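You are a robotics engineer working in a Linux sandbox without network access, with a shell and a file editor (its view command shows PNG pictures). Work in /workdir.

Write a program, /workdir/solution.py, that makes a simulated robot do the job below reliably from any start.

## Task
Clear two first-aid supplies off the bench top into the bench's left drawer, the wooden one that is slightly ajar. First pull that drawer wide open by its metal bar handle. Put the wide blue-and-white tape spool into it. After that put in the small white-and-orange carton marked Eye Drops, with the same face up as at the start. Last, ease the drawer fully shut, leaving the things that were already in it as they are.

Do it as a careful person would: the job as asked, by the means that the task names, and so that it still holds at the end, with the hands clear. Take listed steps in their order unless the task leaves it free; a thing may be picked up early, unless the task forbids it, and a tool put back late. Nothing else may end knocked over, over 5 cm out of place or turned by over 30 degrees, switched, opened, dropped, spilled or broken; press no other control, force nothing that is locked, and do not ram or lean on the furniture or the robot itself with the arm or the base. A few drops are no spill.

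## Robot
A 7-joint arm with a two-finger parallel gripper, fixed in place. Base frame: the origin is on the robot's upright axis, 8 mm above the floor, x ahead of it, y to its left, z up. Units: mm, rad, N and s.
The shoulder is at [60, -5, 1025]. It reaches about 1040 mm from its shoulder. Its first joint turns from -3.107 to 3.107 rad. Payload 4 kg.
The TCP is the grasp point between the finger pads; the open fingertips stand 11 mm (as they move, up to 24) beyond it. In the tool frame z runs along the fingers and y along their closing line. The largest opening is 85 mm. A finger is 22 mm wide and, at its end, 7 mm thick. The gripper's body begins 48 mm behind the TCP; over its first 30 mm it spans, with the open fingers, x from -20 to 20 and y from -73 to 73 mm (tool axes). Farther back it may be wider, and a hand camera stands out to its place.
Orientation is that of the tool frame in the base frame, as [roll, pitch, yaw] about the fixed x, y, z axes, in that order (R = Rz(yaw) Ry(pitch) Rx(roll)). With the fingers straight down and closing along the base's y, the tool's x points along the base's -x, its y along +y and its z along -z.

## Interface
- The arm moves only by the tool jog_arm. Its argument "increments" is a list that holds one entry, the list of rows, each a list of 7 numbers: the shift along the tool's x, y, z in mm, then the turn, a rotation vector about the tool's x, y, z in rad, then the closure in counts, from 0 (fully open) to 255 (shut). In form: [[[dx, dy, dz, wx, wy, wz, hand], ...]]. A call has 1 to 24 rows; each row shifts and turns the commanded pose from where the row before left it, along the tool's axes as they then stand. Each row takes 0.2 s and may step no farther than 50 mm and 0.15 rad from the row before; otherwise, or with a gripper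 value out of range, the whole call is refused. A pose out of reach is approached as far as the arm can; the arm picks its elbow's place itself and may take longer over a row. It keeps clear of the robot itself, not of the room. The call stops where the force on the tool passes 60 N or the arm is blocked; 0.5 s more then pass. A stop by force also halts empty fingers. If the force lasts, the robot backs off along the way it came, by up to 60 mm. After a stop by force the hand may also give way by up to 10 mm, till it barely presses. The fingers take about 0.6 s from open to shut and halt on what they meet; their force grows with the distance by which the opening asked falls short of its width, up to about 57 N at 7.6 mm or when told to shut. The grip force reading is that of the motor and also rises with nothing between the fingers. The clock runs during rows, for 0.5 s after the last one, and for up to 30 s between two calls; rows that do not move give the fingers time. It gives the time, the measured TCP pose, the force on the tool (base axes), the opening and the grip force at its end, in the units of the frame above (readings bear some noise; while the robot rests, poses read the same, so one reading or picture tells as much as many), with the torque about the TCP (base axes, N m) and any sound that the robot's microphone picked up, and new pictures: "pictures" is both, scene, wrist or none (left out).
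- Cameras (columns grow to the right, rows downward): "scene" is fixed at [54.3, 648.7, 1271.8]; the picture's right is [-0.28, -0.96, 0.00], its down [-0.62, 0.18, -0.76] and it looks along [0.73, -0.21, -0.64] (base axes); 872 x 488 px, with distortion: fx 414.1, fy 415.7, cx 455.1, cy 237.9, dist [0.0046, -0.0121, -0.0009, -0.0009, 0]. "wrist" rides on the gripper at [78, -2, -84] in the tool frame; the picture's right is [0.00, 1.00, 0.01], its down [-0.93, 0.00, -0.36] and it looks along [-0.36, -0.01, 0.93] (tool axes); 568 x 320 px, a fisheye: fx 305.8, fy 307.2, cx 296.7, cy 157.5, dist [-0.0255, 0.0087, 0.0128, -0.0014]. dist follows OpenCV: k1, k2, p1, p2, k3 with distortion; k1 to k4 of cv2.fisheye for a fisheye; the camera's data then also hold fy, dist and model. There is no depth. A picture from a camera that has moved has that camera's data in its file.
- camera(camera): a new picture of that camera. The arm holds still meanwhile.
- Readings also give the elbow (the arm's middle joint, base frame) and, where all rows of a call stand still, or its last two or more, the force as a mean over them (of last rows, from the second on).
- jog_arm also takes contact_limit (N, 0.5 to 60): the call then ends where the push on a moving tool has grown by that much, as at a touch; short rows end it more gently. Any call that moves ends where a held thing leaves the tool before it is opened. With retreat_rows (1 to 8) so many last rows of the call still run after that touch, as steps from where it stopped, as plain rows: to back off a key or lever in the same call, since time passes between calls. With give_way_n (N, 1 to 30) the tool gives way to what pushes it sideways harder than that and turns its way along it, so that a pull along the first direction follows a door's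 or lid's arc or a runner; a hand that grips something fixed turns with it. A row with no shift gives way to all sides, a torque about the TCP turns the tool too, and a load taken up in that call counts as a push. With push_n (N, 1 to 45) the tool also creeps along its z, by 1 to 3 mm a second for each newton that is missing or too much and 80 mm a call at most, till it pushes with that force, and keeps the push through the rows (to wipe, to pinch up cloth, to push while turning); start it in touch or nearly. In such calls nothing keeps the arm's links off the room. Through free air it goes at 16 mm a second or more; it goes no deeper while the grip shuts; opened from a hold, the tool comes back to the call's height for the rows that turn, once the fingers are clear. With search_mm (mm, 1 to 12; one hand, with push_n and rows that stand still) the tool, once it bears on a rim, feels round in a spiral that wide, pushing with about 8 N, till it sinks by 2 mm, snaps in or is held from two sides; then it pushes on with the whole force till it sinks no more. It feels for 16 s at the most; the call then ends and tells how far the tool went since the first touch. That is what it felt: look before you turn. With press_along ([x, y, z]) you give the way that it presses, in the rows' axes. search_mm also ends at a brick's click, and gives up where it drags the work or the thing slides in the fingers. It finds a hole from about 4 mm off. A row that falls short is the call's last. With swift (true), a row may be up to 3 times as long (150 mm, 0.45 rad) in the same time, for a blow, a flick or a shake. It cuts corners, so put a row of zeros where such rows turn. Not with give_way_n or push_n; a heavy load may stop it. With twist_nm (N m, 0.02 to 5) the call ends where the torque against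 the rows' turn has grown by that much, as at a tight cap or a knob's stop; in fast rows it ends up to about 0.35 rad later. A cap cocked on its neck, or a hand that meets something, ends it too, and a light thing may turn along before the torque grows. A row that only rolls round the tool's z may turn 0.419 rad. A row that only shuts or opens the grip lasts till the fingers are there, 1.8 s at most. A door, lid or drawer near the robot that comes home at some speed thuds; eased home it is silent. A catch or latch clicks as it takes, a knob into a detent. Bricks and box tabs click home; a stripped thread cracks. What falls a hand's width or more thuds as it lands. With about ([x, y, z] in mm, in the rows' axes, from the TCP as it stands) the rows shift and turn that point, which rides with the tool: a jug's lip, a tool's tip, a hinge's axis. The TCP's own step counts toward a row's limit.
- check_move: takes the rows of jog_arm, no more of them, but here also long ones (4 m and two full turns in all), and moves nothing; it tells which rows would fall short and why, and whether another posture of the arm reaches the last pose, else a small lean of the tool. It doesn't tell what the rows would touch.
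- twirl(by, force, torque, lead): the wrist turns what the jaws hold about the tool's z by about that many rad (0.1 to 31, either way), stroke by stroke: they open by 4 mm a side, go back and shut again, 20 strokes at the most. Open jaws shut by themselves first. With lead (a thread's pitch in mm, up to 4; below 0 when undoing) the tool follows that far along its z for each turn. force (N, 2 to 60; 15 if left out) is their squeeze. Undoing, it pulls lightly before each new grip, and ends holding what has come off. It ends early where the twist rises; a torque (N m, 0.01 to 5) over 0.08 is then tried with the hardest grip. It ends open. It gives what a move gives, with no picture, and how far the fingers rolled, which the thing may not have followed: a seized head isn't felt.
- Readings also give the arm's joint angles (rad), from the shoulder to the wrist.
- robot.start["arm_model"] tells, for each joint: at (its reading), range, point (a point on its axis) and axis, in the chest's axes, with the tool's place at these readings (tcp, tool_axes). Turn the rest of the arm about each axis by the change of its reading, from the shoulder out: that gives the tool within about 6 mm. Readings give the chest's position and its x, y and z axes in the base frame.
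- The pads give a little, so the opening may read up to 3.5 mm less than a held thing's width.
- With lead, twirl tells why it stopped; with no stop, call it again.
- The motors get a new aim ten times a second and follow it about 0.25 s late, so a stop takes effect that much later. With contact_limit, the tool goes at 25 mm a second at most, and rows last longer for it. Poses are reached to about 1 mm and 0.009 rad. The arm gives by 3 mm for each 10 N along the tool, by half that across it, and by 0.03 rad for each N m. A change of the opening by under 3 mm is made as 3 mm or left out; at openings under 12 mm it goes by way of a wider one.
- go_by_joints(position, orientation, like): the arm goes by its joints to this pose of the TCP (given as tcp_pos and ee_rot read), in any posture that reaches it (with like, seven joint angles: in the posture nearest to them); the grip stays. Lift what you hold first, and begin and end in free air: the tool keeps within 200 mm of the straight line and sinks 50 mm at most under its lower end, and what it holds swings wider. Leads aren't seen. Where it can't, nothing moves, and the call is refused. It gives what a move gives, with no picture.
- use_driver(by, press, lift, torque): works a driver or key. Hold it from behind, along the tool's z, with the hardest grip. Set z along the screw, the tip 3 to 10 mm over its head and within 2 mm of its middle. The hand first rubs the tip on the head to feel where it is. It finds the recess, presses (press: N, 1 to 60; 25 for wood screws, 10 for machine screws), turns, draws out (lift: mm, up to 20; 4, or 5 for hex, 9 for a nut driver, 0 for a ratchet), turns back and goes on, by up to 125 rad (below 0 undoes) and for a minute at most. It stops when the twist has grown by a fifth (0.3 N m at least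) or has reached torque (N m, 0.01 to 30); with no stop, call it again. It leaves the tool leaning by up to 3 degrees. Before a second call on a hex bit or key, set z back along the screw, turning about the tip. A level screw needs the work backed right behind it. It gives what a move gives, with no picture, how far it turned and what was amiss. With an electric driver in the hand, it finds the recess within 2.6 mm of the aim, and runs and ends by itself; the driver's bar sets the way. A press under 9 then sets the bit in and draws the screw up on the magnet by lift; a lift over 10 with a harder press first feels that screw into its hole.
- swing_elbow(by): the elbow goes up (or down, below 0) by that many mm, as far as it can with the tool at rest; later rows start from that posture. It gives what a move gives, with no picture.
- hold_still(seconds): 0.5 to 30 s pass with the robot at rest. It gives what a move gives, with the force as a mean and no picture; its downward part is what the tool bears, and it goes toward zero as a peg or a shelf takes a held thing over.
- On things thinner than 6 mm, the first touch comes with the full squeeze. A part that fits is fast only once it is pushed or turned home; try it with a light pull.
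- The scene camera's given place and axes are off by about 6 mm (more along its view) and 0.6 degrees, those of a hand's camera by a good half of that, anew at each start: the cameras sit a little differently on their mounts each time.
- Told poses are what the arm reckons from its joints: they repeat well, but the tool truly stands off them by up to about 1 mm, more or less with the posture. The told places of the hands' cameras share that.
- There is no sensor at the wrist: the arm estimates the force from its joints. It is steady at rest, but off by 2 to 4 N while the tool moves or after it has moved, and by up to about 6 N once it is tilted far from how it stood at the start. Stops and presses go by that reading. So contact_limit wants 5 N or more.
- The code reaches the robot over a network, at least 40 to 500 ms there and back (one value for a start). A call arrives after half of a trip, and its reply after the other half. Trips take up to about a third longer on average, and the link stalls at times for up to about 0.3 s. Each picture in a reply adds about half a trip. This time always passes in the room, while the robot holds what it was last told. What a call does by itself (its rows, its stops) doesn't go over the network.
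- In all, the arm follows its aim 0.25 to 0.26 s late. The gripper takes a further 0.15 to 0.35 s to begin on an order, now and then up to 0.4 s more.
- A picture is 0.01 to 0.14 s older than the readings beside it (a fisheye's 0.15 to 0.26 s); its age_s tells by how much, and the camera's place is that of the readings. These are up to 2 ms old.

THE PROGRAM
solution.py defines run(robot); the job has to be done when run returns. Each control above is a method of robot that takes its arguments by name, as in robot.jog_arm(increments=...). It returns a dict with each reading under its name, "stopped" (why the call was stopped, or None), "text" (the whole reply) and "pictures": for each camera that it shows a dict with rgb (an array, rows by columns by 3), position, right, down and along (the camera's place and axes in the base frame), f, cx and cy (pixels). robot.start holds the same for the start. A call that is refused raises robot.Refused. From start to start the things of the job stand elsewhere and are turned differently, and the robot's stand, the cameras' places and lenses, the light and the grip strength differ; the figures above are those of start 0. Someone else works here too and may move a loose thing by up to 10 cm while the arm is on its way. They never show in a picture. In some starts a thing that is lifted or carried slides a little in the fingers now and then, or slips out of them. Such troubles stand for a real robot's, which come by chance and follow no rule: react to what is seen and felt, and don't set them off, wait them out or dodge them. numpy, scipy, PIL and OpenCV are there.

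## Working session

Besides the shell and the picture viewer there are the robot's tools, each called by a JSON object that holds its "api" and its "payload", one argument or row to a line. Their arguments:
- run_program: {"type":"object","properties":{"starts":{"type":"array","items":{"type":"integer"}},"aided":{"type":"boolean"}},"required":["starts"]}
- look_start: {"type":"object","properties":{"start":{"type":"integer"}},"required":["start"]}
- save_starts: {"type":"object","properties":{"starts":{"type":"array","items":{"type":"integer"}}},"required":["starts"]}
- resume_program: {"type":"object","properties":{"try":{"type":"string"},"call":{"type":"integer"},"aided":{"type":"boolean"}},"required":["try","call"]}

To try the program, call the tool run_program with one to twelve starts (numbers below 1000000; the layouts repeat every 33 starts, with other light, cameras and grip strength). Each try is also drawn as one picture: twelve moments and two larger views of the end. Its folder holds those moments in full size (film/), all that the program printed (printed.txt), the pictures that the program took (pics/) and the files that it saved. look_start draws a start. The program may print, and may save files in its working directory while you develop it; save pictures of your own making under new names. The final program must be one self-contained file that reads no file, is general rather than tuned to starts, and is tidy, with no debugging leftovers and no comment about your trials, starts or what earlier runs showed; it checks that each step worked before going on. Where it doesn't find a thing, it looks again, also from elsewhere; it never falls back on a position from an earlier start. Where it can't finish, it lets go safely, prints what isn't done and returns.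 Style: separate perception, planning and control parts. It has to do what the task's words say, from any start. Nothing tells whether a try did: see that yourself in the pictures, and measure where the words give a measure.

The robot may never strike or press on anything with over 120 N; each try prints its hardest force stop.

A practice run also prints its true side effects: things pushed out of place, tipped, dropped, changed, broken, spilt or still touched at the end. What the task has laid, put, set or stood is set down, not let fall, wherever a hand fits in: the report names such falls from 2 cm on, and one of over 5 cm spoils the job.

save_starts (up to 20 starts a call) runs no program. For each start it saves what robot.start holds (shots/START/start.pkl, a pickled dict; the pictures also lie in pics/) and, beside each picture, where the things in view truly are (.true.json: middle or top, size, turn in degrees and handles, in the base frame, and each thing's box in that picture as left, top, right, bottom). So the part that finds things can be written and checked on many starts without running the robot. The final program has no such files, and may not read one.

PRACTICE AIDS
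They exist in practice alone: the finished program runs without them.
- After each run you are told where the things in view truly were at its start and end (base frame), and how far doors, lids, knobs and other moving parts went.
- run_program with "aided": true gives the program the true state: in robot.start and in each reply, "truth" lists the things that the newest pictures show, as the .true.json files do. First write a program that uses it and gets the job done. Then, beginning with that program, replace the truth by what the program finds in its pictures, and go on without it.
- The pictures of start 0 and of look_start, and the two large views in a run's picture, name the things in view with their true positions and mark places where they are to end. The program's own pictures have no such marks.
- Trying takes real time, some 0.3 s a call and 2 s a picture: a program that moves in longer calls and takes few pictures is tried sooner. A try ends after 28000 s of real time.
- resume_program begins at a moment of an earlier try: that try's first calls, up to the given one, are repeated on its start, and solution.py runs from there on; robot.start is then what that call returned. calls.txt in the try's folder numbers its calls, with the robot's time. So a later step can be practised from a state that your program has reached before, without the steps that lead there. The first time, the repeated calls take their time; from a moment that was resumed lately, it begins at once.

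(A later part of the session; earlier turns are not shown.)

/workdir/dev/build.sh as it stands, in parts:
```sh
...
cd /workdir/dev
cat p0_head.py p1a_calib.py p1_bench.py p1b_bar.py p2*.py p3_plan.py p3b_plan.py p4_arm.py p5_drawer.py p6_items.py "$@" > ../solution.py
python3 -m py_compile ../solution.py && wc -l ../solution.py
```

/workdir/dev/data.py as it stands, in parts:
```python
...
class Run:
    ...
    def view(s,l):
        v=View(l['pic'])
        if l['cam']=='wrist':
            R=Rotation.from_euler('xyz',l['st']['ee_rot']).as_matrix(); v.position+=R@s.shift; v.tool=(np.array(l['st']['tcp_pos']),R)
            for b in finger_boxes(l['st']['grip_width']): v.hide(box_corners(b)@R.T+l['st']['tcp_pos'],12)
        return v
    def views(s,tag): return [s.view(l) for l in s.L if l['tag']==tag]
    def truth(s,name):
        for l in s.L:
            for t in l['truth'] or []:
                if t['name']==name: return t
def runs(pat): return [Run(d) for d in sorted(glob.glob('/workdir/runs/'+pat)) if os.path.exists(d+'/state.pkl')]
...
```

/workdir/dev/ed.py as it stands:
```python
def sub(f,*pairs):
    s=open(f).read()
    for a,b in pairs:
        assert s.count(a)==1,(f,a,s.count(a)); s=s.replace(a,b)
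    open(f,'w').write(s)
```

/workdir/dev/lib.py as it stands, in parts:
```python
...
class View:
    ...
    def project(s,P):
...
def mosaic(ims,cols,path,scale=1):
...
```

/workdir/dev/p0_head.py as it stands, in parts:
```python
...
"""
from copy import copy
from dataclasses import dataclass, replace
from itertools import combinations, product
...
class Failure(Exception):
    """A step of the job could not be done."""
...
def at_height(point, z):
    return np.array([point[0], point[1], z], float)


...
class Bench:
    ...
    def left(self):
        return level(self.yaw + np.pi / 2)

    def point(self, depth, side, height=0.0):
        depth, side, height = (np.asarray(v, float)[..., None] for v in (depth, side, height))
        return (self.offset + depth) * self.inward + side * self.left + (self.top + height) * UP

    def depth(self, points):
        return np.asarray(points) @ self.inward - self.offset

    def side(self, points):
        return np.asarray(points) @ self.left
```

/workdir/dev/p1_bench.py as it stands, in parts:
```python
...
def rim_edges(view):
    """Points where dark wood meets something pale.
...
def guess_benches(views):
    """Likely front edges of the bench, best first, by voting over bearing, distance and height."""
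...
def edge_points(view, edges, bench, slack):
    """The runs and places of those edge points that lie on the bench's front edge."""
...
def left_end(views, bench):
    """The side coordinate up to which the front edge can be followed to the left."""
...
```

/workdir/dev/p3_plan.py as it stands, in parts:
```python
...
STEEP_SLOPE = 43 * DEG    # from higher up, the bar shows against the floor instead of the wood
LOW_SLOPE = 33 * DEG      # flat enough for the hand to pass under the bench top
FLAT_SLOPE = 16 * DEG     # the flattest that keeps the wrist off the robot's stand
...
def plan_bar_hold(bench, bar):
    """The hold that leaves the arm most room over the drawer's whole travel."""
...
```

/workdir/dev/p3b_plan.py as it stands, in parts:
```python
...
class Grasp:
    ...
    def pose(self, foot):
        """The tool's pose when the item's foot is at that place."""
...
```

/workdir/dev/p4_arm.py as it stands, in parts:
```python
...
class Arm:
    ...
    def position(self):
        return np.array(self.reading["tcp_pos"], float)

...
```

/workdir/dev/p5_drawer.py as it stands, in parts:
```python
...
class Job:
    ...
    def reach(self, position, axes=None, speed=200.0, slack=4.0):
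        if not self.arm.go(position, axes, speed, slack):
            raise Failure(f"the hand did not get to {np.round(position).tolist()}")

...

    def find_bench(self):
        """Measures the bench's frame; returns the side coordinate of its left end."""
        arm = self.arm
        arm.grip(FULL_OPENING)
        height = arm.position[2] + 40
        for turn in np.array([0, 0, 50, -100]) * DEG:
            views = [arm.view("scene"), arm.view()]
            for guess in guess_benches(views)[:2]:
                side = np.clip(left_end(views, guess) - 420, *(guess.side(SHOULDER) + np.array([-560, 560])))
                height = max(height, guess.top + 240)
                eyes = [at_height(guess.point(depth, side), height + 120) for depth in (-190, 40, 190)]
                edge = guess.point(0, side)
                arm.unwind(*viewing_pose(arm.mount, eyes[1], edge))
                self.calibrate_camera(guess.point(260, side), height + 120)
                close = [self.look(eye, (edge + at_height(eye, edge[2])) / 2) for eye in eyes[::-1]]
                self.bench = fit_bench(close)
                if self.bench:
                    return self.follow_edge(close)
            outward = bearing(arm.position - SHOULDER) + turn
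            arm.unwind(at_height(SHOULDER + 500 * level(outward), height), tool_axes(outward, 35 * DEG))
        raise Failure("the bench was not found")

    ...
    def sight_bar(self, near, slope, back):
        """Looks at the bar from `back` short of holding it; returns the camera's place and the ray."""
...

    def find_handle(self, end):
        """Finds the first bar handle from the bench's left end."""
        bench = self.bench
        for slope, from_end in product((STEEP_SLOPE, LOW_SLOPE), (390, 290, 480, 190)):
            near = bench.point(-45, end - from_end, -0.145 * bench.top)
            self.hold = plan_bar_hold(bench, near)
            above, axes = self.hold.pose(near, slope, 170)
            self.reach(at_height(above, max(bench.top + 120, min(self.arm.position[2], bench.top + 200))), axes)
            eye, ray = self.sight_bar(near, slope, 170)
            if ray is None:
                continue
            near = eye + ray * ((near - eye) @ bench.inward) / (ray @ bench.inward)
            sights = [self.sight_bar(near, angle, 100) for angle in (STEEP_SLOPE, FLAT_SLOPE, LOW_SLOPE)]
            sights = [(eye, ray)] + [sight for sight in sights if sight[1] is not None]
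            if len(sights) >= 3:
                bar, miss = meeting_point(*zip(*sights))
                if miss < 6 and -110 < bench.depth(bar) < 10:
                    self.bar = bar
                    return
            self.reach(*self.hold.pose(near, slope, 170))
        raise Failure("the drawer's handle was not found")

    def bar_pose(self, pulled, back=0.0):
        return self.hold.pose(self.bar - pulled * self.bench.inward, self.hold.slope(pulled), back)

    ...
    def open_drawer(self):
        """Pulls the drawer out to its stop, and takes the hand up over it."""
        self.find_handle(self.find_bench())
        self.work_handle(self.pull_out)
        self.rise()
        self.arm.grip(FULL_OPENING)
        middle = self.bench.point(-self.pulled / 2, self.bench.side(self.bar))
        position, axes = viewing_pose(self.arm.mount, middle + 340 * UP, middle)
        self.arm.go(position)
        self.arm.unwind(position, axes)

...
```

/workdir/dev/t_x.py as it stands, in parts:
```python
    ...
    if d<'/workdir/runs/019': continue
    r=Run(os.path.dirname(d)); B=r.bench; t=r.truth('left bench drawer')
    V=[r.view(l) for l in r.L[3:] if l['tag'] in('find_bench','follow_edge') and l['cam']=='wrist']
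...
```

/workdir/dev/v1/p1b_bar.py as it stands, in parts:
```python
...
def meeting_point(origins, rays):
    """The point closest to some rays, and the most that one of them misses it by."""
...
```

```bash
cd /workdir/dev && cat p1_bench.py p1a_calib.py p1b_bar.py; cat data.py
```

```text
# ---------------------------------------------------------------------------
# Perception: the bench and its handle
# ---------------------------------------------------------------------------

def rim_edges(view):
    """Points where dark wood meets something pale.

    Returns for each its horizontal run per unit of drop below the camera, and the
    bearing from the wood to the pale side if the edge is a level one.
    """
    light = blur(view.log[..., 1:].mean(-1), 0.9)
    gradient = np.stack(np.gradient(light)[::-1], -1)
    strength = np.linalg.norm(gradient, axis=-1)
    rows, columns = np.nonzero(strength > 0.04)
    pixels = np.column_stack([columns, rows]).astype(float)
    across = unit(gradient[rows, columns])
    before, here, after = (sample(strength, pixels + k * across) for k in (-1, 0, 1))
    shift = 0.5 * (before - after) / np.minimum(before - 2 * here + after, -1e-9)
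    pixels += across * np.clip(shift, -1, 1)[:, None]
    redness = blur(view.log[..., 0] - view.log[..., 1], 1.2)
    dark, pale = pixels - 3.5 * across, pixels + 3.5 * across
    keep = ((here >= before) & (here > after) & view.shows(dark) & view.shows(pale)
            & (sample(redness, dark) - sample(redness, pale) > 0.04)
            & (sample(light, pale) - sample(light, dark) > 0.2))
    if not keep.any():
        return np.zeros((0, 2)), np.zeros(0)
    pixels, across = pixels[keep], across[keep]
    rays = view.rays(pixels)
    normal = np.cross(rays, view.rays(pixels + across[:, ::-1] * [1, -1]))
    normal *= np.sign(np.sum(normal * view.rays(pixels + across), 1))[:, None]
    down = rays[:, 2] < -0.12
    return rays[down, :2] / -rays[down, 2:], np.arctan2(normal[down, 1], normal[down, 0])


def guess_benches(views):
    """Likely front edges of the bench, best first, by voting over bearing, distance and height."""
    edges = [rim_edges(view) for view in views]
    tops = np.arange(570.0, 900.0, 8.0)
    bins = np.arange(200.0, 1000.0, 6.0)
    found = []
    for yaw in np.arange(-135, 135.1, 0.75) * DEG:
        inward, votes = level(yaw)[:2], np.zeros((len(tops), len(bins)))
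        for view, (runs, facing) in zip(views, edges):
            slopes = np.sort(runs[np.abs(wrap(facing - yaw)) < 14 * DEG] @ inward)
            drop = np.maximum(view.position[2] - tops, 1.0)[:, None]
            ahead = bins - view.position[:2] @ inward
            slack = 0.008 * (drop ** 2 + ahead ** 2) / drop + 3.0
            votes += np.sqrt(np.searchsorted(slopes, (ahead + slack) / drop)
                             - np.searchsorted(slopes, (ahead - slack) / drop))
        rows, columns = np.nonzero(votes >= 0.98 * votes.max())
        middle = len(rows) // 2
        found.append((votes.max(), Bench(yaw, bins[columns[middle]], tops[rows[middle]])))
    benches = []
    for votes, bench in sorted(found, key=lambda entry: -entry[0]):
        if votes > 10 and all(abs(wrap(bench.yaw - other.yaw)) > 25 * DEG for other in benches):
            benches.append(bench)
    return benches[:3]


def edge_points(view, edges, bench, slack):
    """The runs and places of those edge points that lie on the bench's front edge."""
    runs, facing = edges
    drop = view.position[2] - bench.top
    points = view.position + np.column_stack([runs, -np.ones(len(runs))]) * drop
    slant = np.hypot(drop, bench.depth(view.position)) / drop
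    keep = (np.abs(wrap(facing - bench.yaw)) < 20 * DEG) & (np.abs(bench.depth(points)) < slack * slant)
    return runs[keep], points[keep]


def left_end(views, bench):
    """The side coordinate up to which the front edge can be followed to the left."""
    sides = np.concatenate([bench.side(edge_points(view, rim_edges(view), bench, 14.0)[1]) for view in views])
    counts, limits = np.histogram(sides, np.arange(-1600, 1600, 20.0))
    solid = ndimage.binary_opening(counts >= 2, np.ones(4))
    if not solid.any():
        raise Failure("the bench's front edge is not in sight")
    return float(limits[np.nonzero(solid)[0][-1] + 1])


def fit_bench(views):
    """The bench's frame from hand camera views that see its edge at different angles, or None."""
    guesses = guess_benches(views)
    if not guesses:
        return None
    bench, edges = guesses[0], [rim_edges(view) for view in views]
    for slack in (10.0, 5.0, 3.0):
        runs = [edge_points(view, edge, bench, slack)[0] for view, edge in zip(views, edges)]
        if sum(len(run) > 60 for run in runs) < 2:
            return None

        def misses(x):
            return np.concatenate([
                (view.position[:2] + run * (view.position[2] - x[2])) @ level(x[0])[:2] - x[1]
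                for view, run in zip(views, runs)])

        bench = Bench(*optimize.least_squares(misses, [bench.yaw, bench.offset, bench.top],
                                              loss="cauchy", x_scale=[0.003, 1, 1]).x)
    return bench


# ---------------------------------------------------------------------------
# Perception: the hand camera's seat
# ---------------------------------------------------------------------------

def grid_around(centre, reach, step):
    """All points of a cubic grid, one per row."""
    ticks = np.arange(-reach, reach + step / 2, step)
    return np.stack(np.meshgrid(*[ticks] * len(centre)), -1).reshape(-1, len(centre)) + centre


def camera_shift(view, tcp, axes, opening):
    """How far the hand camera sits from its told place (tool axes), by the pads' outlines."""
    tip, half, x = fingertip(opening), opening / 2, PAD_HALF_WIDTH
    along = np.linspace(0.15, 0.85, 8)[:, None]
    points, outward = [], []
    for side in (-1, 1):
        corners = np.array([[x, half + PAD_THICKNESS, tip], [x, half, tip], [-x, half, tip],
                            [-x, half, tip - 25]]) * [1, side, 1] @ axes.T + tcp
        outline = view.project(corners)
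        for k in range(3):
            normal = unit((outline[k + 1] - outline[k])[::-1] * [1, -1])
            points.append(corners[k] + along * (corners[k + 1] - corners[k]))
            outward += [normal * np.sign(normal @ (outline[k] - outline.mean(0)))] * len(along)
    points, outward = np.concatenate(points), np.array(outward)
    light = blur(view.rgb.mean(-1), 0.8)

    def contrast(shifts):
        pixels = view.project(points - (shifts @ axes.T)[:, None])
        step = sample(light, pixels + outward) - sample(light, pixels - outward)
        return step.mean(1) / np.median(light)

    shift = np.zeros(3)
    for reach, step in ((10.0, 1.0), (1.5, 0.25)):
        shifts = grid_around(shift, reach, step)
        shift = shifts[np.argmax(contrast(shifts))]
    return shift if contrast(shift[None])[0] > 0.12 else np.zeros(3)


def find_bar(view, bench, near):
    """The ray to the middle of a metal bar that shows against wood close to `near`, or None."""
    sight = unit(near - view.position)
    across = unit(np.cross(sight, bench.left))
    offsets, sides = np.mgrid[-90:91, -240:241].astype(float)
    plane = near + sides[..., None] * bench.left + offsets[..., None] * across
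    colours, shown = view.rectify(plane)
    colours = cv2.blur(colours, (7, 1))
    blue, greyness = colours[..., 2], colours[..., 2] - colours[..., 0]
    upright = np.ones((23, 1), np.uint8)
    metal = (cv2.morphologyEx(greyness, cv2.MORPH_TOPHAT, upright)
             + 0.3 * np.minimum(cv2.morphologyEx(blue, cv2.MORPH_TOPHAT, upright), 0.8))
    mask = cv2.morphologyEx(((metal > 0.25) & shown).astype(np.uint8), cv2.MORPH_OPEN,
                            np.ones((4, 15), np.uint8))
    count, labels, boxes, _ = cv2.connectedComponentsWithStats(mask)
    best, best_score = None, 0.0
    for label in range(1, count):
        first, row, length, height, area = boxes[label]
        ends = [max(first - 6, 0), min(first + length + 6, mask.shape[1] - 1)]
        score = metal[labels == label].sum()
        if (85 < length < 190 and height < 30 and 5 < area / length < 17
                and shown[row + height // 2, ends].all() and score > best_score):
            rows = np.arange(max(row - 4, 0), min(row + height + 4, len(mask)))
            profile = np.median(metal[rows, first + length // 4:first + 3 * length // 4], 1)
            weights = np.clip(profile / profile.max() - 0.35, 0, 0.3)
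            middle = np.array([[first + (length - 1) / 2, rows @ weights / weights.sum()]])
            best, best_score = sample(plane, middle)[0], score
    return None if best is None else unit(best - view.position)


def meeting_point(origins, rays):
    """The point closest to some rays, and the most that one of them misses it by."""
    across = np.array([np.eye(3) - np.outer(ray, ray) for ray in rays])
    point = np.linalg.solve(across.sum(0), np.einsum("nij,nj->i", across, origins))
    misses = np.einsum("nij,nj->ni", across, point - np.array(origins))
    return point, float(np.linalg.norm(misses, axis=1).max())


import glob, pickle, os, time
from lib import mosaic
def src(*fs): return ''.join(open('/workdir/dev/'+f).read() for f in fs)
exec(src(*sorted(os.path.basename(f) for f in glob.glob('/workdir/dev/p[0-4]*.py'))))
class Run:
    def __init__(s,d):
        s.name=os.path.basename(d); s.L=pickle.load(open(d+'/log.pkl','rb'))
        if os.path.exists(d+'/state.pkl'):
            s.S=pickle.load(open(d+'/state.pkl','rb')); s.bench=Bench(*s.S['bench']); s.bar=s.S['bar']; s.shift=s.S['shift']; s.pulled=s.S.get('pulled')
    def view(s,l):
        v=View(l['pic'])
        if l['cam']=='wrist':
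            R=Rotation.from_euler('xyz',l['st']['ee_rot']).as_matrix(); v.position+=R@s.shift; v.tool=(np.array(l['st']['tcp_pos']),R)
            for b in finger_boxes(l['st']['grip_width']): v.hide(box_corners(b)@R.T+l['st']['tcp_pos'],12)
        return v
    def views(s,tag): return [s.view(l) for l in s.L if l['tag']==tag]
    def truth(s,name):
        for l in s.L:
            for t in l['truth'] or []:
                if t['name']==name: return t
def runs(pat): return [Run(d) for d in sorted(glob.glob('/workdir/runs/'+pat)) if os.path.exists(d+'/state.pkl')]
def show(c): return 255*np.clip((np.exp(c)-6)/np.percentile(np.exp(c),99),0,1)**.7
def cases(f='cases.pkl'):
    C=pickle.load(open('/workdir/dev/'+f,'rb'))
    for c in C:
        r=Run.__new__(Run); r.shift=c['shift']; c['V']=[r.view(l) for l in c['L']]
    return C
```

```bash
cd /workdir/dev && cat > t_le.py <<'E'
import sys
from data import *
r=runs(sys.argv[1])[0]; B=r.bench
ims=[]
for i,l in enumerate(r.L):
    if l['tag'] not in('find_bench','follow_edge'): continue
    v=r.view(l); pts=edge_points(v,rim_edges(v),B,14.0)[1]
    im=v.rgb.copy()
    for p in v.project(pts): cv2.circle(im,tuple(int(x) for x in p),1,(0,255,0),-1)
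    c,lim=np.histogram(B.side(pts),np.arange(0,1600,20.)); print(i,l['cam'],''.join(str(min(9,x)) if x else '.' for x in c))
    ims.append(cv2.resize(im,(568,320)))
t=r.truth('left bench drawer'); print(t, B.side(t['centre']))
mosaic(ims,3)
E
python3 t_le.py 043_start61; grep -n "def mosaic" -A12 lib.py
```

```text
1 scene 99999999999999999999999999999999999999.........................................
2 wrist 999999999999999999999999997....................................................
4 wrist ...39999999999999999999999999998989789986668664................................
5 wrist ......999999999999999999999999999978897869687676...............................
6 wrist ..59999999999999999999999999995................................................
7 wrist ..................................99999999999999...........2332................
8 wrist ............................................3996.............4.......3.........
{'name': 'left bench drawer', 'centre': [880.0, -10.0, 632.0], 'handles': [[711.0, 125.0, 659.0]], 'moves': 'slides', 'axis': [-0.78, 0.63, 0.0], 'now': 41.5, 'shut_open': [0.0, 343.0]} 546.1475772719311
39:def mosaic(ims,cols,path,scale=1):
40-    h=max(i.shape[0] for i in ims); w=max(i.shape[1] for i in ims); rows=-(-len(ims)//cols)
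41-    M=np.zeros((rows*h,cols*w,3),np.uint8)
42-    for k,i in enumerate(ims):
43-        if i.ndim==2: i=np.dstack([i]*3)
44-        M[k//cols*h:k//cols*h+i.shape[0],k%cols*w:k%cols*w+i.shape[1]]=np.clip(i,0,255)
45-    if scale!=1: M=cv2.resize(M,None,fx=scale,fy=scale,interpolation=cv2.INTER_AREA if scale<1 else cv2.INTER_CUBIC)
46-    cv2.imwrite('/workdir/pics/'+path,M[...,::-1])Traceback (most recent call last):
  File "/workdir/dev/t_le.py", line 13, in <module>
    mosaic(ims,3)
    ~~~~~~^^^^^^^
TypeError: mosaic() missing 1 required positional argument: 'path'
```

View /workdir/pics/b.png

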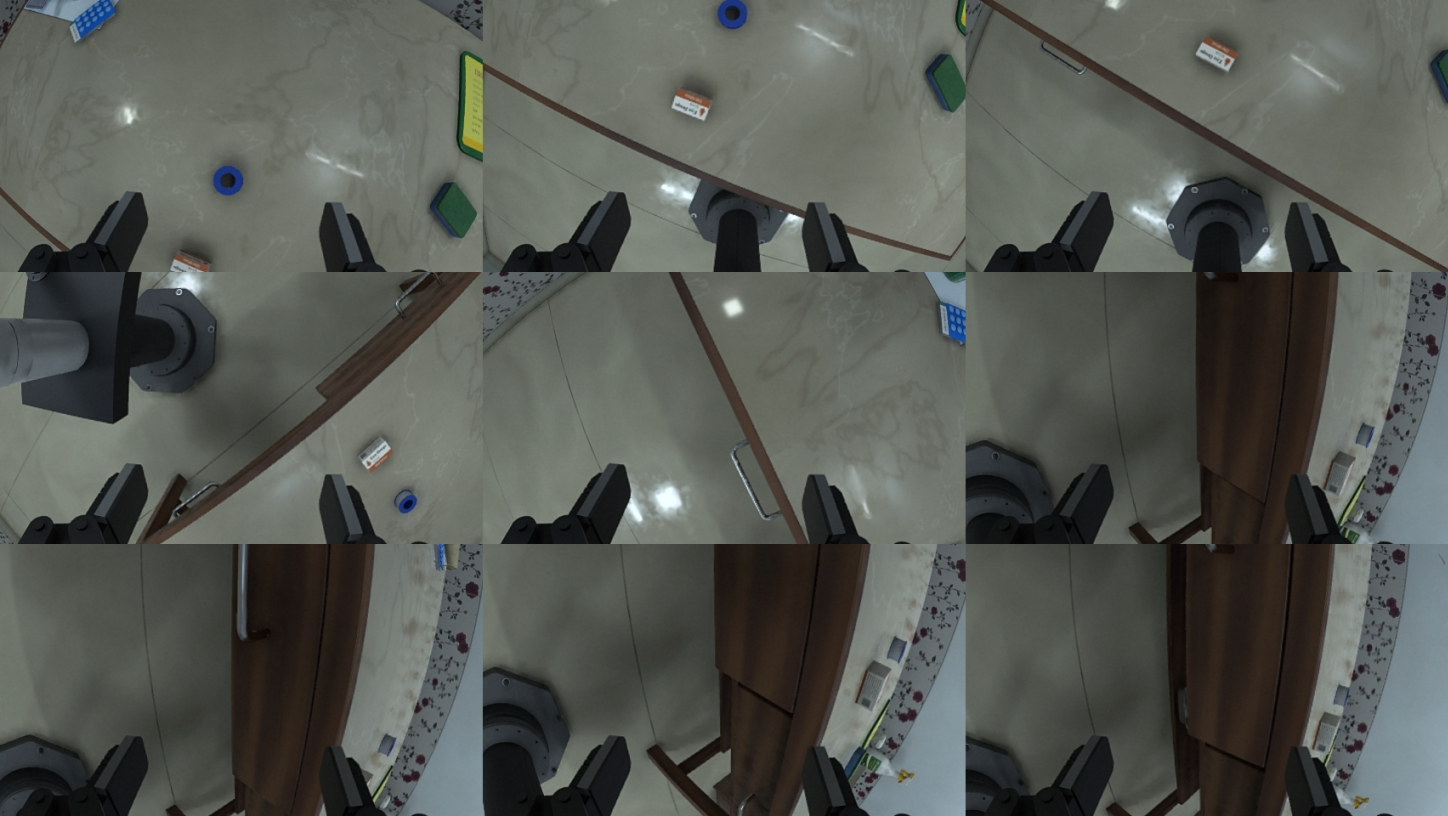

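```bash
cd /workdir/dev && sed -i "s/mosaic(ims,3)/mosaic(ims,3,'le.png')/" t_le.py && python3 t_le.py 043_start61 >/dev/null
```

```text
(no output)
```

View /workdir/pics/le.png

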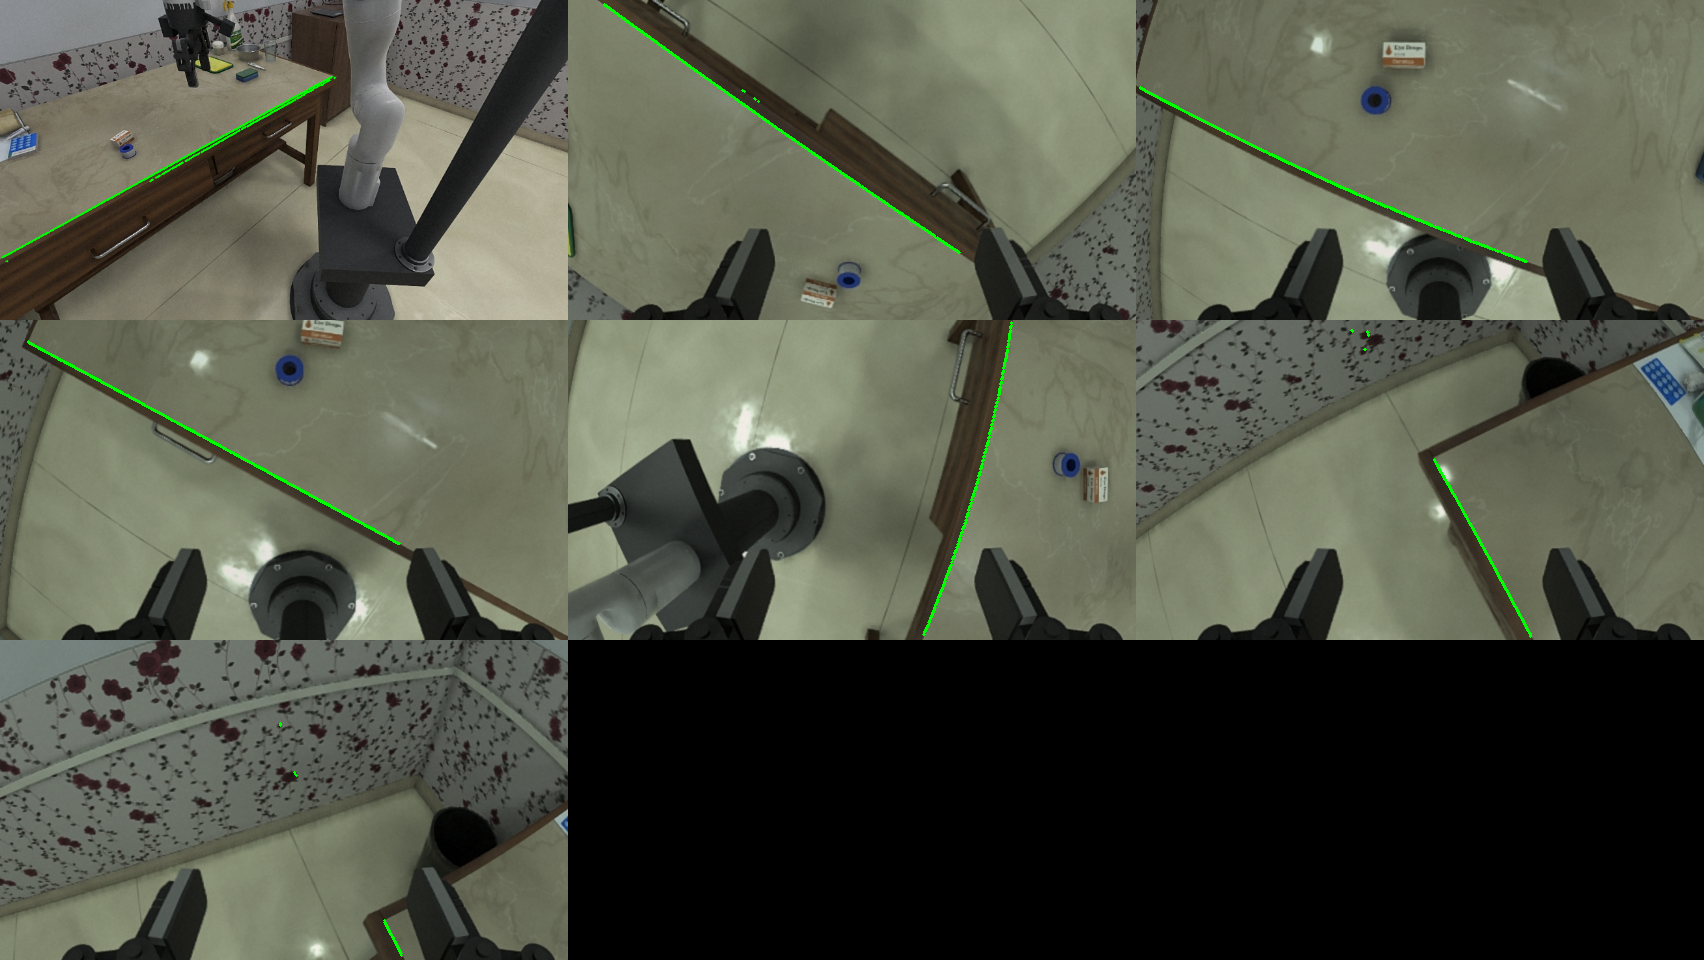

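```bash
cd /workdir/dev && python3 - <<'E'
from ed import sub
sub('p1_bench.py',
('''    solid = ndimage.binary_opening(counts >= 2, np.ones(4))
    if not solid.any():
        raise Failure("the bench's front edge is not in sight")
    return float(limits[np.nonzero(solid)[0][-1] + 1])
''','''    stretches = ndimage.find_objects(ndimage.label(ndimage.median_filter(counts, 3) >= 2)[0])
    if not stretches:
        raise Failure("the bench's front edge is not in sight")
    return float(limits[max(stretches, key=lambda stretch: counts[stretch].sum())[0].stop])
'''),
('"""The side coordinate up to which the front edge can be followed to the left."""','"""The side coordinate up to which the front edge can be followed to the left without a break."""'))
E
cat > t_le2.py <<'E'
import sys
from data import *
from multiprocessing import Pool
def one(d):
    r=Run(d); B=r.bench
    t=r.truth('left bench drawer')
    if not t or not t.get('handles'): return None
    fb=[l for l in r.L if l['tag']=='find_bench']; fe=r.views('follow_edge')
    if len(fb)<5 or not fe: return None
    V=[r.view(l) for l in fb]
    s=B.side(np.array(t['handles'][0]))
    g=guess_benches(V[:2])[0]
    return r.name,round(left_end(V[:2],g)-g.side(np.array(t['handles'][0]))),round(left_end(V[-3:],B)-s),round(left_end(V[-3:]+fe[:1],B)-s),round(left_end(V[-3:]+fe,B)-s)
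D=[d for d in sorted(glob.glob('/workdir/runs/0[2-4]*')) if os.path.exists(d+'/state.pkl')]
with Pool(6) as p: R=[x for x in p.map(one,D) if x]
A=np.array([x[1:] for x in R]); print(len(R),A.min(0),A.max(0))
for x in R:
    if not 350<x[4]<460 or x[1]<-100 or x[2]<100: print(x)
E
nproc; time python3 t_le2.py; grep -n "held thing left" -B12 -A25 ../runs/043_start63/trace.txt | cut -c1-220; grep -n "go_by_joints" -B4 -A4 ../runs/043_start63/trace.txt | cut -c1-220
```

```text
2
64 [ 48 187 363 363] [618 435 448 448]
291-    jog 1  t 257.8 [412.4, 628.6, 662.6] F [0.2, -1.5, 1.8] w 32.4 0.0 q [ 1.1  1.4  0.3  0.6 -0.3  1.1 -0.4]  
292-    jog 1  t 259.0 [412.4, 628.6, 662.6] F [0.3, -1.3, 1.7] w 28.4 2.4 q [ 1.1  1.4  0.3  0.6 -0.3  1.1 -0.4]  
293-    jog 1  t 260.3 [412.3, 628.6, 662.6] F [0.2, -1.3, 1.6] w 32.0 0.1 q [ 1.1  1.4  0.3  0.6 -0.3  1.1 -0.4]  
294-    jog 1  t 261.6 [412.4, 628.6, 662.6] F [0.3, -1.4, 1.7] w 28.1 14.4 q [ 1.1  1.4  0.3  0.6 -0.3  1.1 -0.4]  
295-<< close_on None
296-<< take None
297->> carry
298-    jog 4  t 263.1 [412.4, 628.8, 712.1] F [1.2, -0.4, -1.2] w 28.1 14.3 q [ 1.1  1.3  0.3  0.6 -0.3  1.2 -0.4]  
299-<< carry None
300-   pic 40 held wrist
301-HELD eye drop carton [-3.7 -0.8 16.9] tilt 0 [50.0, 28.0, 25.0]
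302->> set_down
303:    jog 8  t 265.1 [339.5, 587.9, 712.6] F [1.4, -1.4, -0.1] w 24.8 0.0 q [ 1.2  1.1  0.2  1.1 -0.2  0.9  0.2] stopped in row 6: the held thing left the tool 
304->> carry
305-<< FAIL carry the item slipped out of the fingers
306-   pic 41 held wrist
307-<< FAIL set_down the item slipped out of the fingers
308-<< FAIL move_item the item slipped out of the fingers
309->> let_go
310-<< let_go None
311->> withdraw
312-    jog 1  t 266.5 [339.9, 587.6, 712.6] F [1.2, -1.6, -0.4] w 32.8 0.0 q [ 1.2  1.1  0.2  1.1 -0.2  0.9  0.2]  
313-    jog 4  t 268.0 [339.2, 587.7, 757.6] F [0.4, -1.6, -1.0] w 32.8 0.1 q [ 1.2  1.   0.2  1.1 -0.2  0.9  0.2]  
314-    jog 1  t 269.5 [339.5, 588.1, 757.3] F [0.5, -1.3, 0.0] w 85.1 0.1 q [ 1.2  1.   0.2  1.1 -0.2  0.9  0.2]  
315-<< withdraw None
316->> find
317->> find_on_top
318-    go_   t 271.6 [267.2, 742.7, 903.6] F [0.4, -1.6, 1.1] w 85.1 0.0 q [ 1.4  0.9  0.2  1.  -0.3  0.8  0.1]  
319-    jog 1  t 273.2 [266.3, 742.8, 903.3] F [0.4, -2.0, 1.4] w 85.1 0.0 q [ 1.4  0.9  0.2  1.  -0.3  0.8  0.1]  
320-    jog 1  t 274.1 [266.4, 742.7, 903.2] F [0.4, -2.1, 1.7] w 85.1 0.1 q [ 1.4  0.9  0.2  1.  -0.3  0.8  0.2]  
321-   pic 42 find_on_top wrist
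322-    go_   t 276.6 [383.0, 590.2, 903.0] F [0.8, 0.3, 0.8] w 85.1 0.1 q [ 1.3  0.7  0.3  1.5 -0.4  0.5  0.3]  
323-    jog 1  t 277.4 [382.8, 590.4, 902.2] F [0.9, 0.0, 0.6] w 85.1 0.1 q [ 1.3  0.7  0.3  1.5 -0.4  0.5  0.3]  
324-    jog 1  t 278.3 [382.8, 590.4, 902.3] F [0.9, 0.0, 0.6] w 85.1 0.1 q [ 1.3  0.7  0.3  1.5 -0.4  0.5  0.3]  
325-   pic 43 find_on_top wrist
326-    go_   t 280.2 [499.4, 438.8, 902.2] F [1.1, -1.5, 1.4] w 85.1 0.1 q [ 1.   0.6  0.3  1.7 -0.5  0.4  0.4]  
327-    jog 1  t 281.2 [497.2, 439.8, 902.3] F [0.9, -1.6, 0.1] w 85.1 0.0 q [ 1.   0.6  0.3  1.7 -0.5  0.4  0.4]  
328-    jog 1  t 282.1 [497.4, 439.6, 902.0] F [0.9, -1.6, 0.2] w 85.1 0.1 q [ 1.   0.6  0.3  1.7 -0.5  0.4  0.4]  
427->> shut_drawer
428-    jog 1  t 365.1 [14.4, 682.9, 690.9] F [0.3, -1.5, 0.9] w 27.5 0.0 q [ 1.7  1.1  0.   1.3 -0.1  0.5  0. ]  
429-    jog 2  t 366.2 [15.1, 682.2, 721.7] F [1.0, 0.3, -0.2] w 27.5 0.0 q [ 1.7  1.1  0.   1.3 -0.1  0.5  0. ]  
430-    jog 2  t 367.3 [14.4, 682.6, 762.3] F [0.6, -1.0, -0.4] w 28.1 0.2 q [ 1.7  1.   0.   1.3 -0.   0.6  0. ]  
431:   !! go_by_joints it found no way there; nothing moved
432-    jog 7  t 371.5 [-9.1, 429.7, 761.7] F [0.2, 0.5, 0.7] w 27.5 0.0 q [ 2.   0.8 -0.1  2.1  1.3  0.7 -1. ]  
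433-    jog 5  t 373.7 [-10.2, 429.8, 577.8] F [0.1, -2.1, 1.1] w 27.5 0.0 q [ 1.9  1.3 -0.3  1.9  1.8  0.8 -1.6]  
434->> work_handle
435->> take_handle
real	0m15.447s
user	0m26.849s
sys	0m2.901s
```

```bash
cd /workdir/dev && python3 - <<'E'
from ed import sub
s=open('p5_drawer.py').read()
a=s.index('    def find_handle(self, end):'); b=s.index('    def bar_pose(')
new='''    def locate_bar(self, near, slope):
        """The middle of a bar handle close to `near`, from looks at it along several slopes."""
        bench = self.bench
        above, axes = self.hold.pose(near, slope, 170)
        self.reach(at_height(above, np.clip(self.arm.position[2], bench.top + 120, bench.top + 200)), axes)
        eye, ray = self.sight_bar(near, slope, 170)
        if ray is not None:
            near = eye + ray * ((near - eye) @ bench.inward) / (ray @ bench.inward)
            sights = [self.sight_bar(near, angle, 100) for angle in (STEEP_SLOPE, FLAT_SLOPE, LOW_SLOPE)]
            sights = [(eye, ray)] + [sight for sight in sights if sight[1] is not None]
            if len(sights) >= 3:
                bar, miss = meeting_point(*zip(*sights))
                if miss < 6 and -110 < bench.depth(bar) < 10:
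                    return bar
        raise Failure("no handle shows there")

    def find_handle(self, end):
        """The first bar handle from the bench's left end."""
        for slope, from_end in product((STEEP_SLOPE, LOW_SLOPE), (390, 290, 480, 190, 580)):
            near = self.bench.point(-45, end - from_end, -0.145 * self.bench.top)
            self.hold = plan_bar_hold(self.bench, near)
            with suppress(Failure):
                return self.locate_bar(near, slope)
        raise Failure("the drawer's handle was not found")

'''
open('p5_drawer.py','w').write(s[:a]+new+s[b:])
sub('p5_drawer.py',('        self.find_handle(self.find_bench())','        self.bar = self.find_handle(self.find_bench())'))
sub('p0_head.py',('from copy import copy\n','from contextlib import suppress\nfrom copy import copy\n'))
E
./build.sh hooks.py; cat rep.py
```

```text
1681 ../solution.py
import sys,glob,re,pickle,os
import numpy as np
for d in sorted(glob.glob('/workdir/runs/'+sys.argv[1]+'*'),key=lambda d:(d.split('_')[0],int(d.split('start')[1]))):
    L=open(d+'/trace.txt').read().split('\n'); out=[os.path.basename(d)]
    for l in L:
        t=re.search(r' t ([\d.]+)',l)
        if l.startswith('<< plan_grasp'): out.append('lean%d'%round(float(re.search(r'lean=\(?([-\d.]+)',l).group(1))*57.3))
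        if l.startswith('<< plan_place'): m='m%.0f'%float(l.split()[-1][:-1])
        if l.startswith('>> take') and not l.startswith('>> take_h'): out.append(m); H=[]
        if l.startswith('HELD'): H.append([float(x) for x in re.search(r'\[(.*?)\]',l).group(1).split()]+[float(re.search(r'tilt (\d+)',l).group(1))])
        if l.startswith('<< close_on'): out.append('sq'+re.search(r' w [\d.]+ ([\d.]+)',prev).group(1))
        if l.startswith('<< set_down') and H: out.append('slid%.0f/tilt%d'%(np.linalg.norm(np.subtract(H[-1],H[0])[:3]),H[-1][3]))
        if l.startswith('<< fit_') and l.endswith('None'): out.append(l[3:].replace(' ','='))
        if 'heard' in l: out.append('%s@%s'%(re.search(r'heard: ([^\']*)',l).group(1).upper(),t.group(1)))
        if 'stopped' in l and 'TOUCH' not in l and t: out.append('[%s@%s]'%(l[l.index('stopped'):][:80],t.group(1)))
        if l.startswith('<< FAIL') and not prev.startswith('<< FAIL'): out.append('[%s]'%l[3:])
        if l.startswith('   !!'): out.append('[%s]'%l[3:60])
        if l.startswith('SHUT'): out.append('shut%.1f'%float(l.split()[1]))
        if l.startswith('>> stow'): out.append('|')
        prev=l
    print(*out)
```

{"api": "run_program", "payload": {
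  "starts": [61,64,65,66,67,68,69,70,71,72,73,74],
  "aided": true
}}

```text
start 61: the program ran to its end; ended at 480 s after 279 calls; force stops 0; side effects: none; picture: runs/044_start61/film.png
truly, at the start (base frame, mm): left bench drawer middle [880.0, -10.0, 632.0], slid to 41.5 (shut 0.0, open 343.0); tape spool middle [776.0, -110.0, 786.0], turned 29.0 degrees; eye drop carton middle [826.0, -168.0, 788.0], turned -108.0 degrees
truly, at the end (base frame, mm): left bench drawer middle [900.0, -27.0, 632.0], slid to 14.9 (shut 0.0, open 343.0)
truly, parts that move: left bench drawer slides from 0 (shut) to 343 (open) mm: 41.5 at the start, 14.9 to 342.7 on the way, 14.9 at the end
Trying again: the carton is no longer where it was seen.
Stopped: the drawer did not come to a stop.
Not done: shutting the drawer.

start 64: the program ran to its end; ended at 466 s after 283 calls; force stops 0; side effects: none; picture: runs/044_start64/film.png
truly, at the start (base frame, mm): left bench drawer middle [906.0, 2.0, 583.0], slid to 42.4 (shut 0.0, open 350.0); tape spool middle [845.0, -226.0, 723.0], turned 138.0 degrees; eye drop carton middle [834.0, -48.0, 725.0], turned -117.0 degrees
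truly, at the end (base frame, mm): left bench drawer middle [937.0, -26.0, 583.0], slid to 0.0 (shut 0.0, open 350.0)
truly, parts that move: left bench drawer slides from 0 (shut) to 350 (open) mm: 42.4 at the start, -0 to 349.7 on the way, 0 at the end; right bench drawer slides from 0 (shut) to 350 (open) mm: 0 at the start, 0 to 0 on the way, 0 at the end
Trying again: the carton is no longer where it was seen.
The spool and the carton are in the drawer, and it is shut.

start 65: the program ran to its end; ended at 390 s after 245 calls; force stops 0; side effects: none; picture: runs/044_start65/film.png
truly, at the start (base frame, mm): left bench drawer middle [857.0, -158.0, 534.0], slid to 38.7 (shut 0.0, open 319.0); tape spool middle [789.0, -334.0, 663.0], turned 49.0 degrees; eye drop carton middle [761.0, -214.0, 664.0], turned 74.0 degrees
truly, at the end (base frame, mm): left bench drawer middle [885.0, -184.0, 534.0], slid to 0.0 (shut 0.0, open 319.0)
truly, parts that move: left bench drawer slides from 0 (shut) to 319 (open) mm: 38.7 at the start, -0 to 319 on the way, 0 at the end; right bench drawer slides from 0 (shut) to 319 (open) mm: 0 at the start, 0 to 0 on the way, 0 at the end
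The spool and the carton are in the drawer, and it is shut.

start 66: the program ran to its end; ended at 423 s after 253 calls; force stops 0; side effects: none; picture: runs/044_start66/film.png
truly, at the start (base frame, mm): left bench drawer middle [784.0, 359.0, 591.0], slid to 37.5 (shut 0.0, open 309.0); tape spool middle [717.0, 484.0, 734.0], turned -112.0 degrees; eye drop carton middle [781.0, 95.0, 736.0], turned -146.0 degrees
truly, at the end (base frame, mm): left bench drawer middle [822.0, 358.0, 591.0], slid to 0.0 (shut 0.0, open 309.0)
truly, parts that move: left bench drawer slides from 0 (shut) to 309 (open) mm: 37.5 at the start, 0 to 309.5 on the way, 0 at the end; right bench drawer slides from 0 (shut) to 309 (open) mm: 0 at the start, 0 to 0 on the way, 0 at the end
The spool and the carton are in the drawer, and it is shut.

start 67: the program ran to its end; ended at 448 s after 305 calls; force stops 0; side effects: none; picture: runs/044_start67/film.png
truly, at the start (base frame, mm): left bench drawer middle [884.0, 3.0, 524.0], slid to 37.3 (shut 0.0, open 308.0); tape spool middle [859.0, -252.0, 650.0], turned 55.0 degrees; eye drop carton middle [733.0, -101.0, 651.0], turned -24.0 degrees
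truly, at the end (base frame, mm): left bench drawer middle [912.0, -21.0, 524.0], slid to 0.0 (shut 0.0, open 308.0)
truly, parts that move: left bench drawer slides from 0 (shut) to 308 (open) mm: 37.3 at the start, -0 to 307.8 on the way, 0 at the end; right bench drawer slides from 0 (shut) to 308 (open) mm: 0 at the start, 0 to 0 on the way, 0 at the end
The spool and the carton are in the drawer, and it is shut.

start 68: the program ran to its end; ended at 415 s after 297 calls; force stops 0; side effects: none; picture: runs/044_start68/film.png
truly, at the start (base frame, mm): left bench drawer middle [866.0, -305.0, 617.0], slid to 42.6 (shut 0.0, open 351.0); tape spool middle [685.0, -298.0, 764.0], turned 102.0 degrees; eye drop carton middle [594.0, -491.0, 767.0], turned 41.0 degrees
truly, at the end (base frame, mm): left bench drawer middle [897.0, -334.0, 617.0], slid to 0.0 (shut 0.0, open 351.0)
truly, parts that move: left bench drawer slides from 0 (shut) to 351 (open) mm: 42.6 at the start, -0 to 351.4 on the way, 0 at the end; right bench drawer slides from 0 (shut) to 351 (open) mm: 0 at the start, 0 to 0 on the way, 0 at the end
Trying again: the item slipped out of the fingers.
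The spool and the carton are in the drawer, and it is shut.

start 69: the program ran to its end; ended at 503 s after 298 calls; force stops 0; side effects: none; picture: runs/044_start69/film.png
truly, at the start (base frame, mm): left bench drawer middle [345.0, 759.0, 544.0], slid to 38.0 (shut 0.0, open 313.0); tape spool middle [323.0, 806.0, 674.0], turned 143.0 degrees; eye drop carton middle [484.0, 727.0, 675.0], turned -18.0 degrees
truly, at the end (base frame, mm): left bench drawer middle [348.0, 797.0, 544.0], slid to 0.0 (shut 0.0, open 313.0)
truly, parts that move: left bench drawer slides from 0 (shut) to 313 (open) mm: 38 at the start, -0 to 313.4 on the way, 0 at the end
The spool and the carton are in the drawer, and it is shut.

start 70: the program ran to its end; ended at 375 s after 250 calls; force stops 0; side effects: none; picture: runs/044_start70/film.png
truly, at the start (base frame, mm): left bench drawer middle [786.0, 336.0, 572.0], slid to 37.7 (shut 0.0, open 311.0); tape spool middle [693.0, 99.0, 711.0], turned -154.0 degrees; eye drop carton middle [779.0, 88.0, 712.0], turned -157.0 degrees
truly, at the end (base frame, mm): left bench drawer middle [824.0, 338.0, 572.0], slid to 0.0 (shut 0.0, open 311.0)
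truly, parts that move: left bench drawer slides from 0 (shut) to 311 (open) mm: 37.7 at the start, -0 to 310.7 on the way, 0 at the end; right bench drawer slides from 0 (shut) to 311 (open) mm: 0 at the start, 0 to 0 on the way, 0 at the end
The spool and the carton are in the drawer, and it is shut.

start 71: the program ran to its end; ended at 561 s after 388 calls; force stops 0; side effects: none; picture: runs/044_start71/film.png
truly, at the start (base frame, mm): left bench drawer middle [850.0, -89.0, 530.0], slid to 37.8 (shut 0.0, open 312.0); tape spool middle [932.0, 39.0, 659.0], turned -71.0 degrees; eye drop carton middle [893.0, -172.0, 662.0], turned 108.0 degrees
truly, at the end (base frame, mm): left bench drawer middle [875.0, -61.0, 530.0], slid to 0.0 (shut 0.0, open 312.0)
truly, parts that move: left bench drawer slides from 0 (shut) to 312 (open) mm: 37.8 at the start, -0 to 312.2 on the way, 0 at the end
Trying again: the carton is no longer where it was seen.
Trying again: the item slipped out of the fingers.
The spool and the carton are in the drawer, and it is shut.

start 72: the program ran to its end; ended at 410 s after 249 calls; force stops 0; side effects: none; picture: runs/044_start72/film.png
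truly, at the start (base frame, mm): left bench drawer middle [684.0, 461.0, 609.0], slid to 38.7 (shut 0.0, open 319.0); tape spool middle [566.0, 214.0, 757.0], turned -126.0 degrees; eye drop carton middle [712.0, 380.0, 759.0], turned -115.0 degrees
truly, at the end (base frame, mm): left bench drawer middle [723.0, 462.0, 609.0], slid to 0.0 (shut 0.0, open 319.0)
truly, parts that move: left bench drawer slides from 0 (shut) to 319 (open) mm: 38.7 at the start, -0 to 319.2 on the way, 0 at the end; right bench drawer slides from 0 (shut) to 319 (open) mm: 0 at the start, 0 to 0 on the way, 0 at the end
The spool and the carton are in the drawer, and it is shut.

start 73: the program ran to its end; ended at 414 s after 247 calls; force stops 0; side effects: none; picture: runs/044_start73/film.png
truly, at the start (base frame, mm): left bench drawer middle [414.0, -651.0, 604.0], slid to 42.2 (shut 0.0, open 348.0); tape spool middle [425.0, -764.0, 748.0], turned 141.0 degrees; eye drop carton middle [362.0, -732.0, 750.0], turned 9.0 degrees
truly, at the end (base frame, mm): left bench drawer middle [416.0, -693.0, 604.0], slid to 0.0 (shut 0.0, open 348.0)
truly, parts that move: left bench drawer slides from 0 (shut) to 348 (open) mm: 42.2 at the start, -0 to 348.1 on the way, 0 at the end
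The spool and the carton are in the drawer, and it is shut.

start 74: the program ran to its end; ended at 402 s after 248 calls; force stops 0; side effects: none; picture: runs/044_start74/film.png
truly, at the start (base frame, mm): left bench drawer middle [886.0, 62.0, 619.0], slid to 42.9 (shut 0.0, open 354.0); tape spool middle [816.0, -261.0, 768.0], turned 151.0 degrees; eye drop carton middle [738.0, -24.0, 770.0], turned -92.0 degrees
truly, at the end (base frame, mm): left bench drawer middle [918.0, 33.0, 619.0], slid to 0.0 (shut 0.0, open 354.0)
truly, parts that move: left bench drawer slides from 0 (shut) to 354 (open) mm: 42.9 at the start, -0 to 354 on the way, 0 at the end; right bench drawer slides from 0 (shut) to 354 (open) mm: 0 at the start, 0 to 0 on the way, 0 at the end
The spool and the carton are in the drawer, and it is shut.
```

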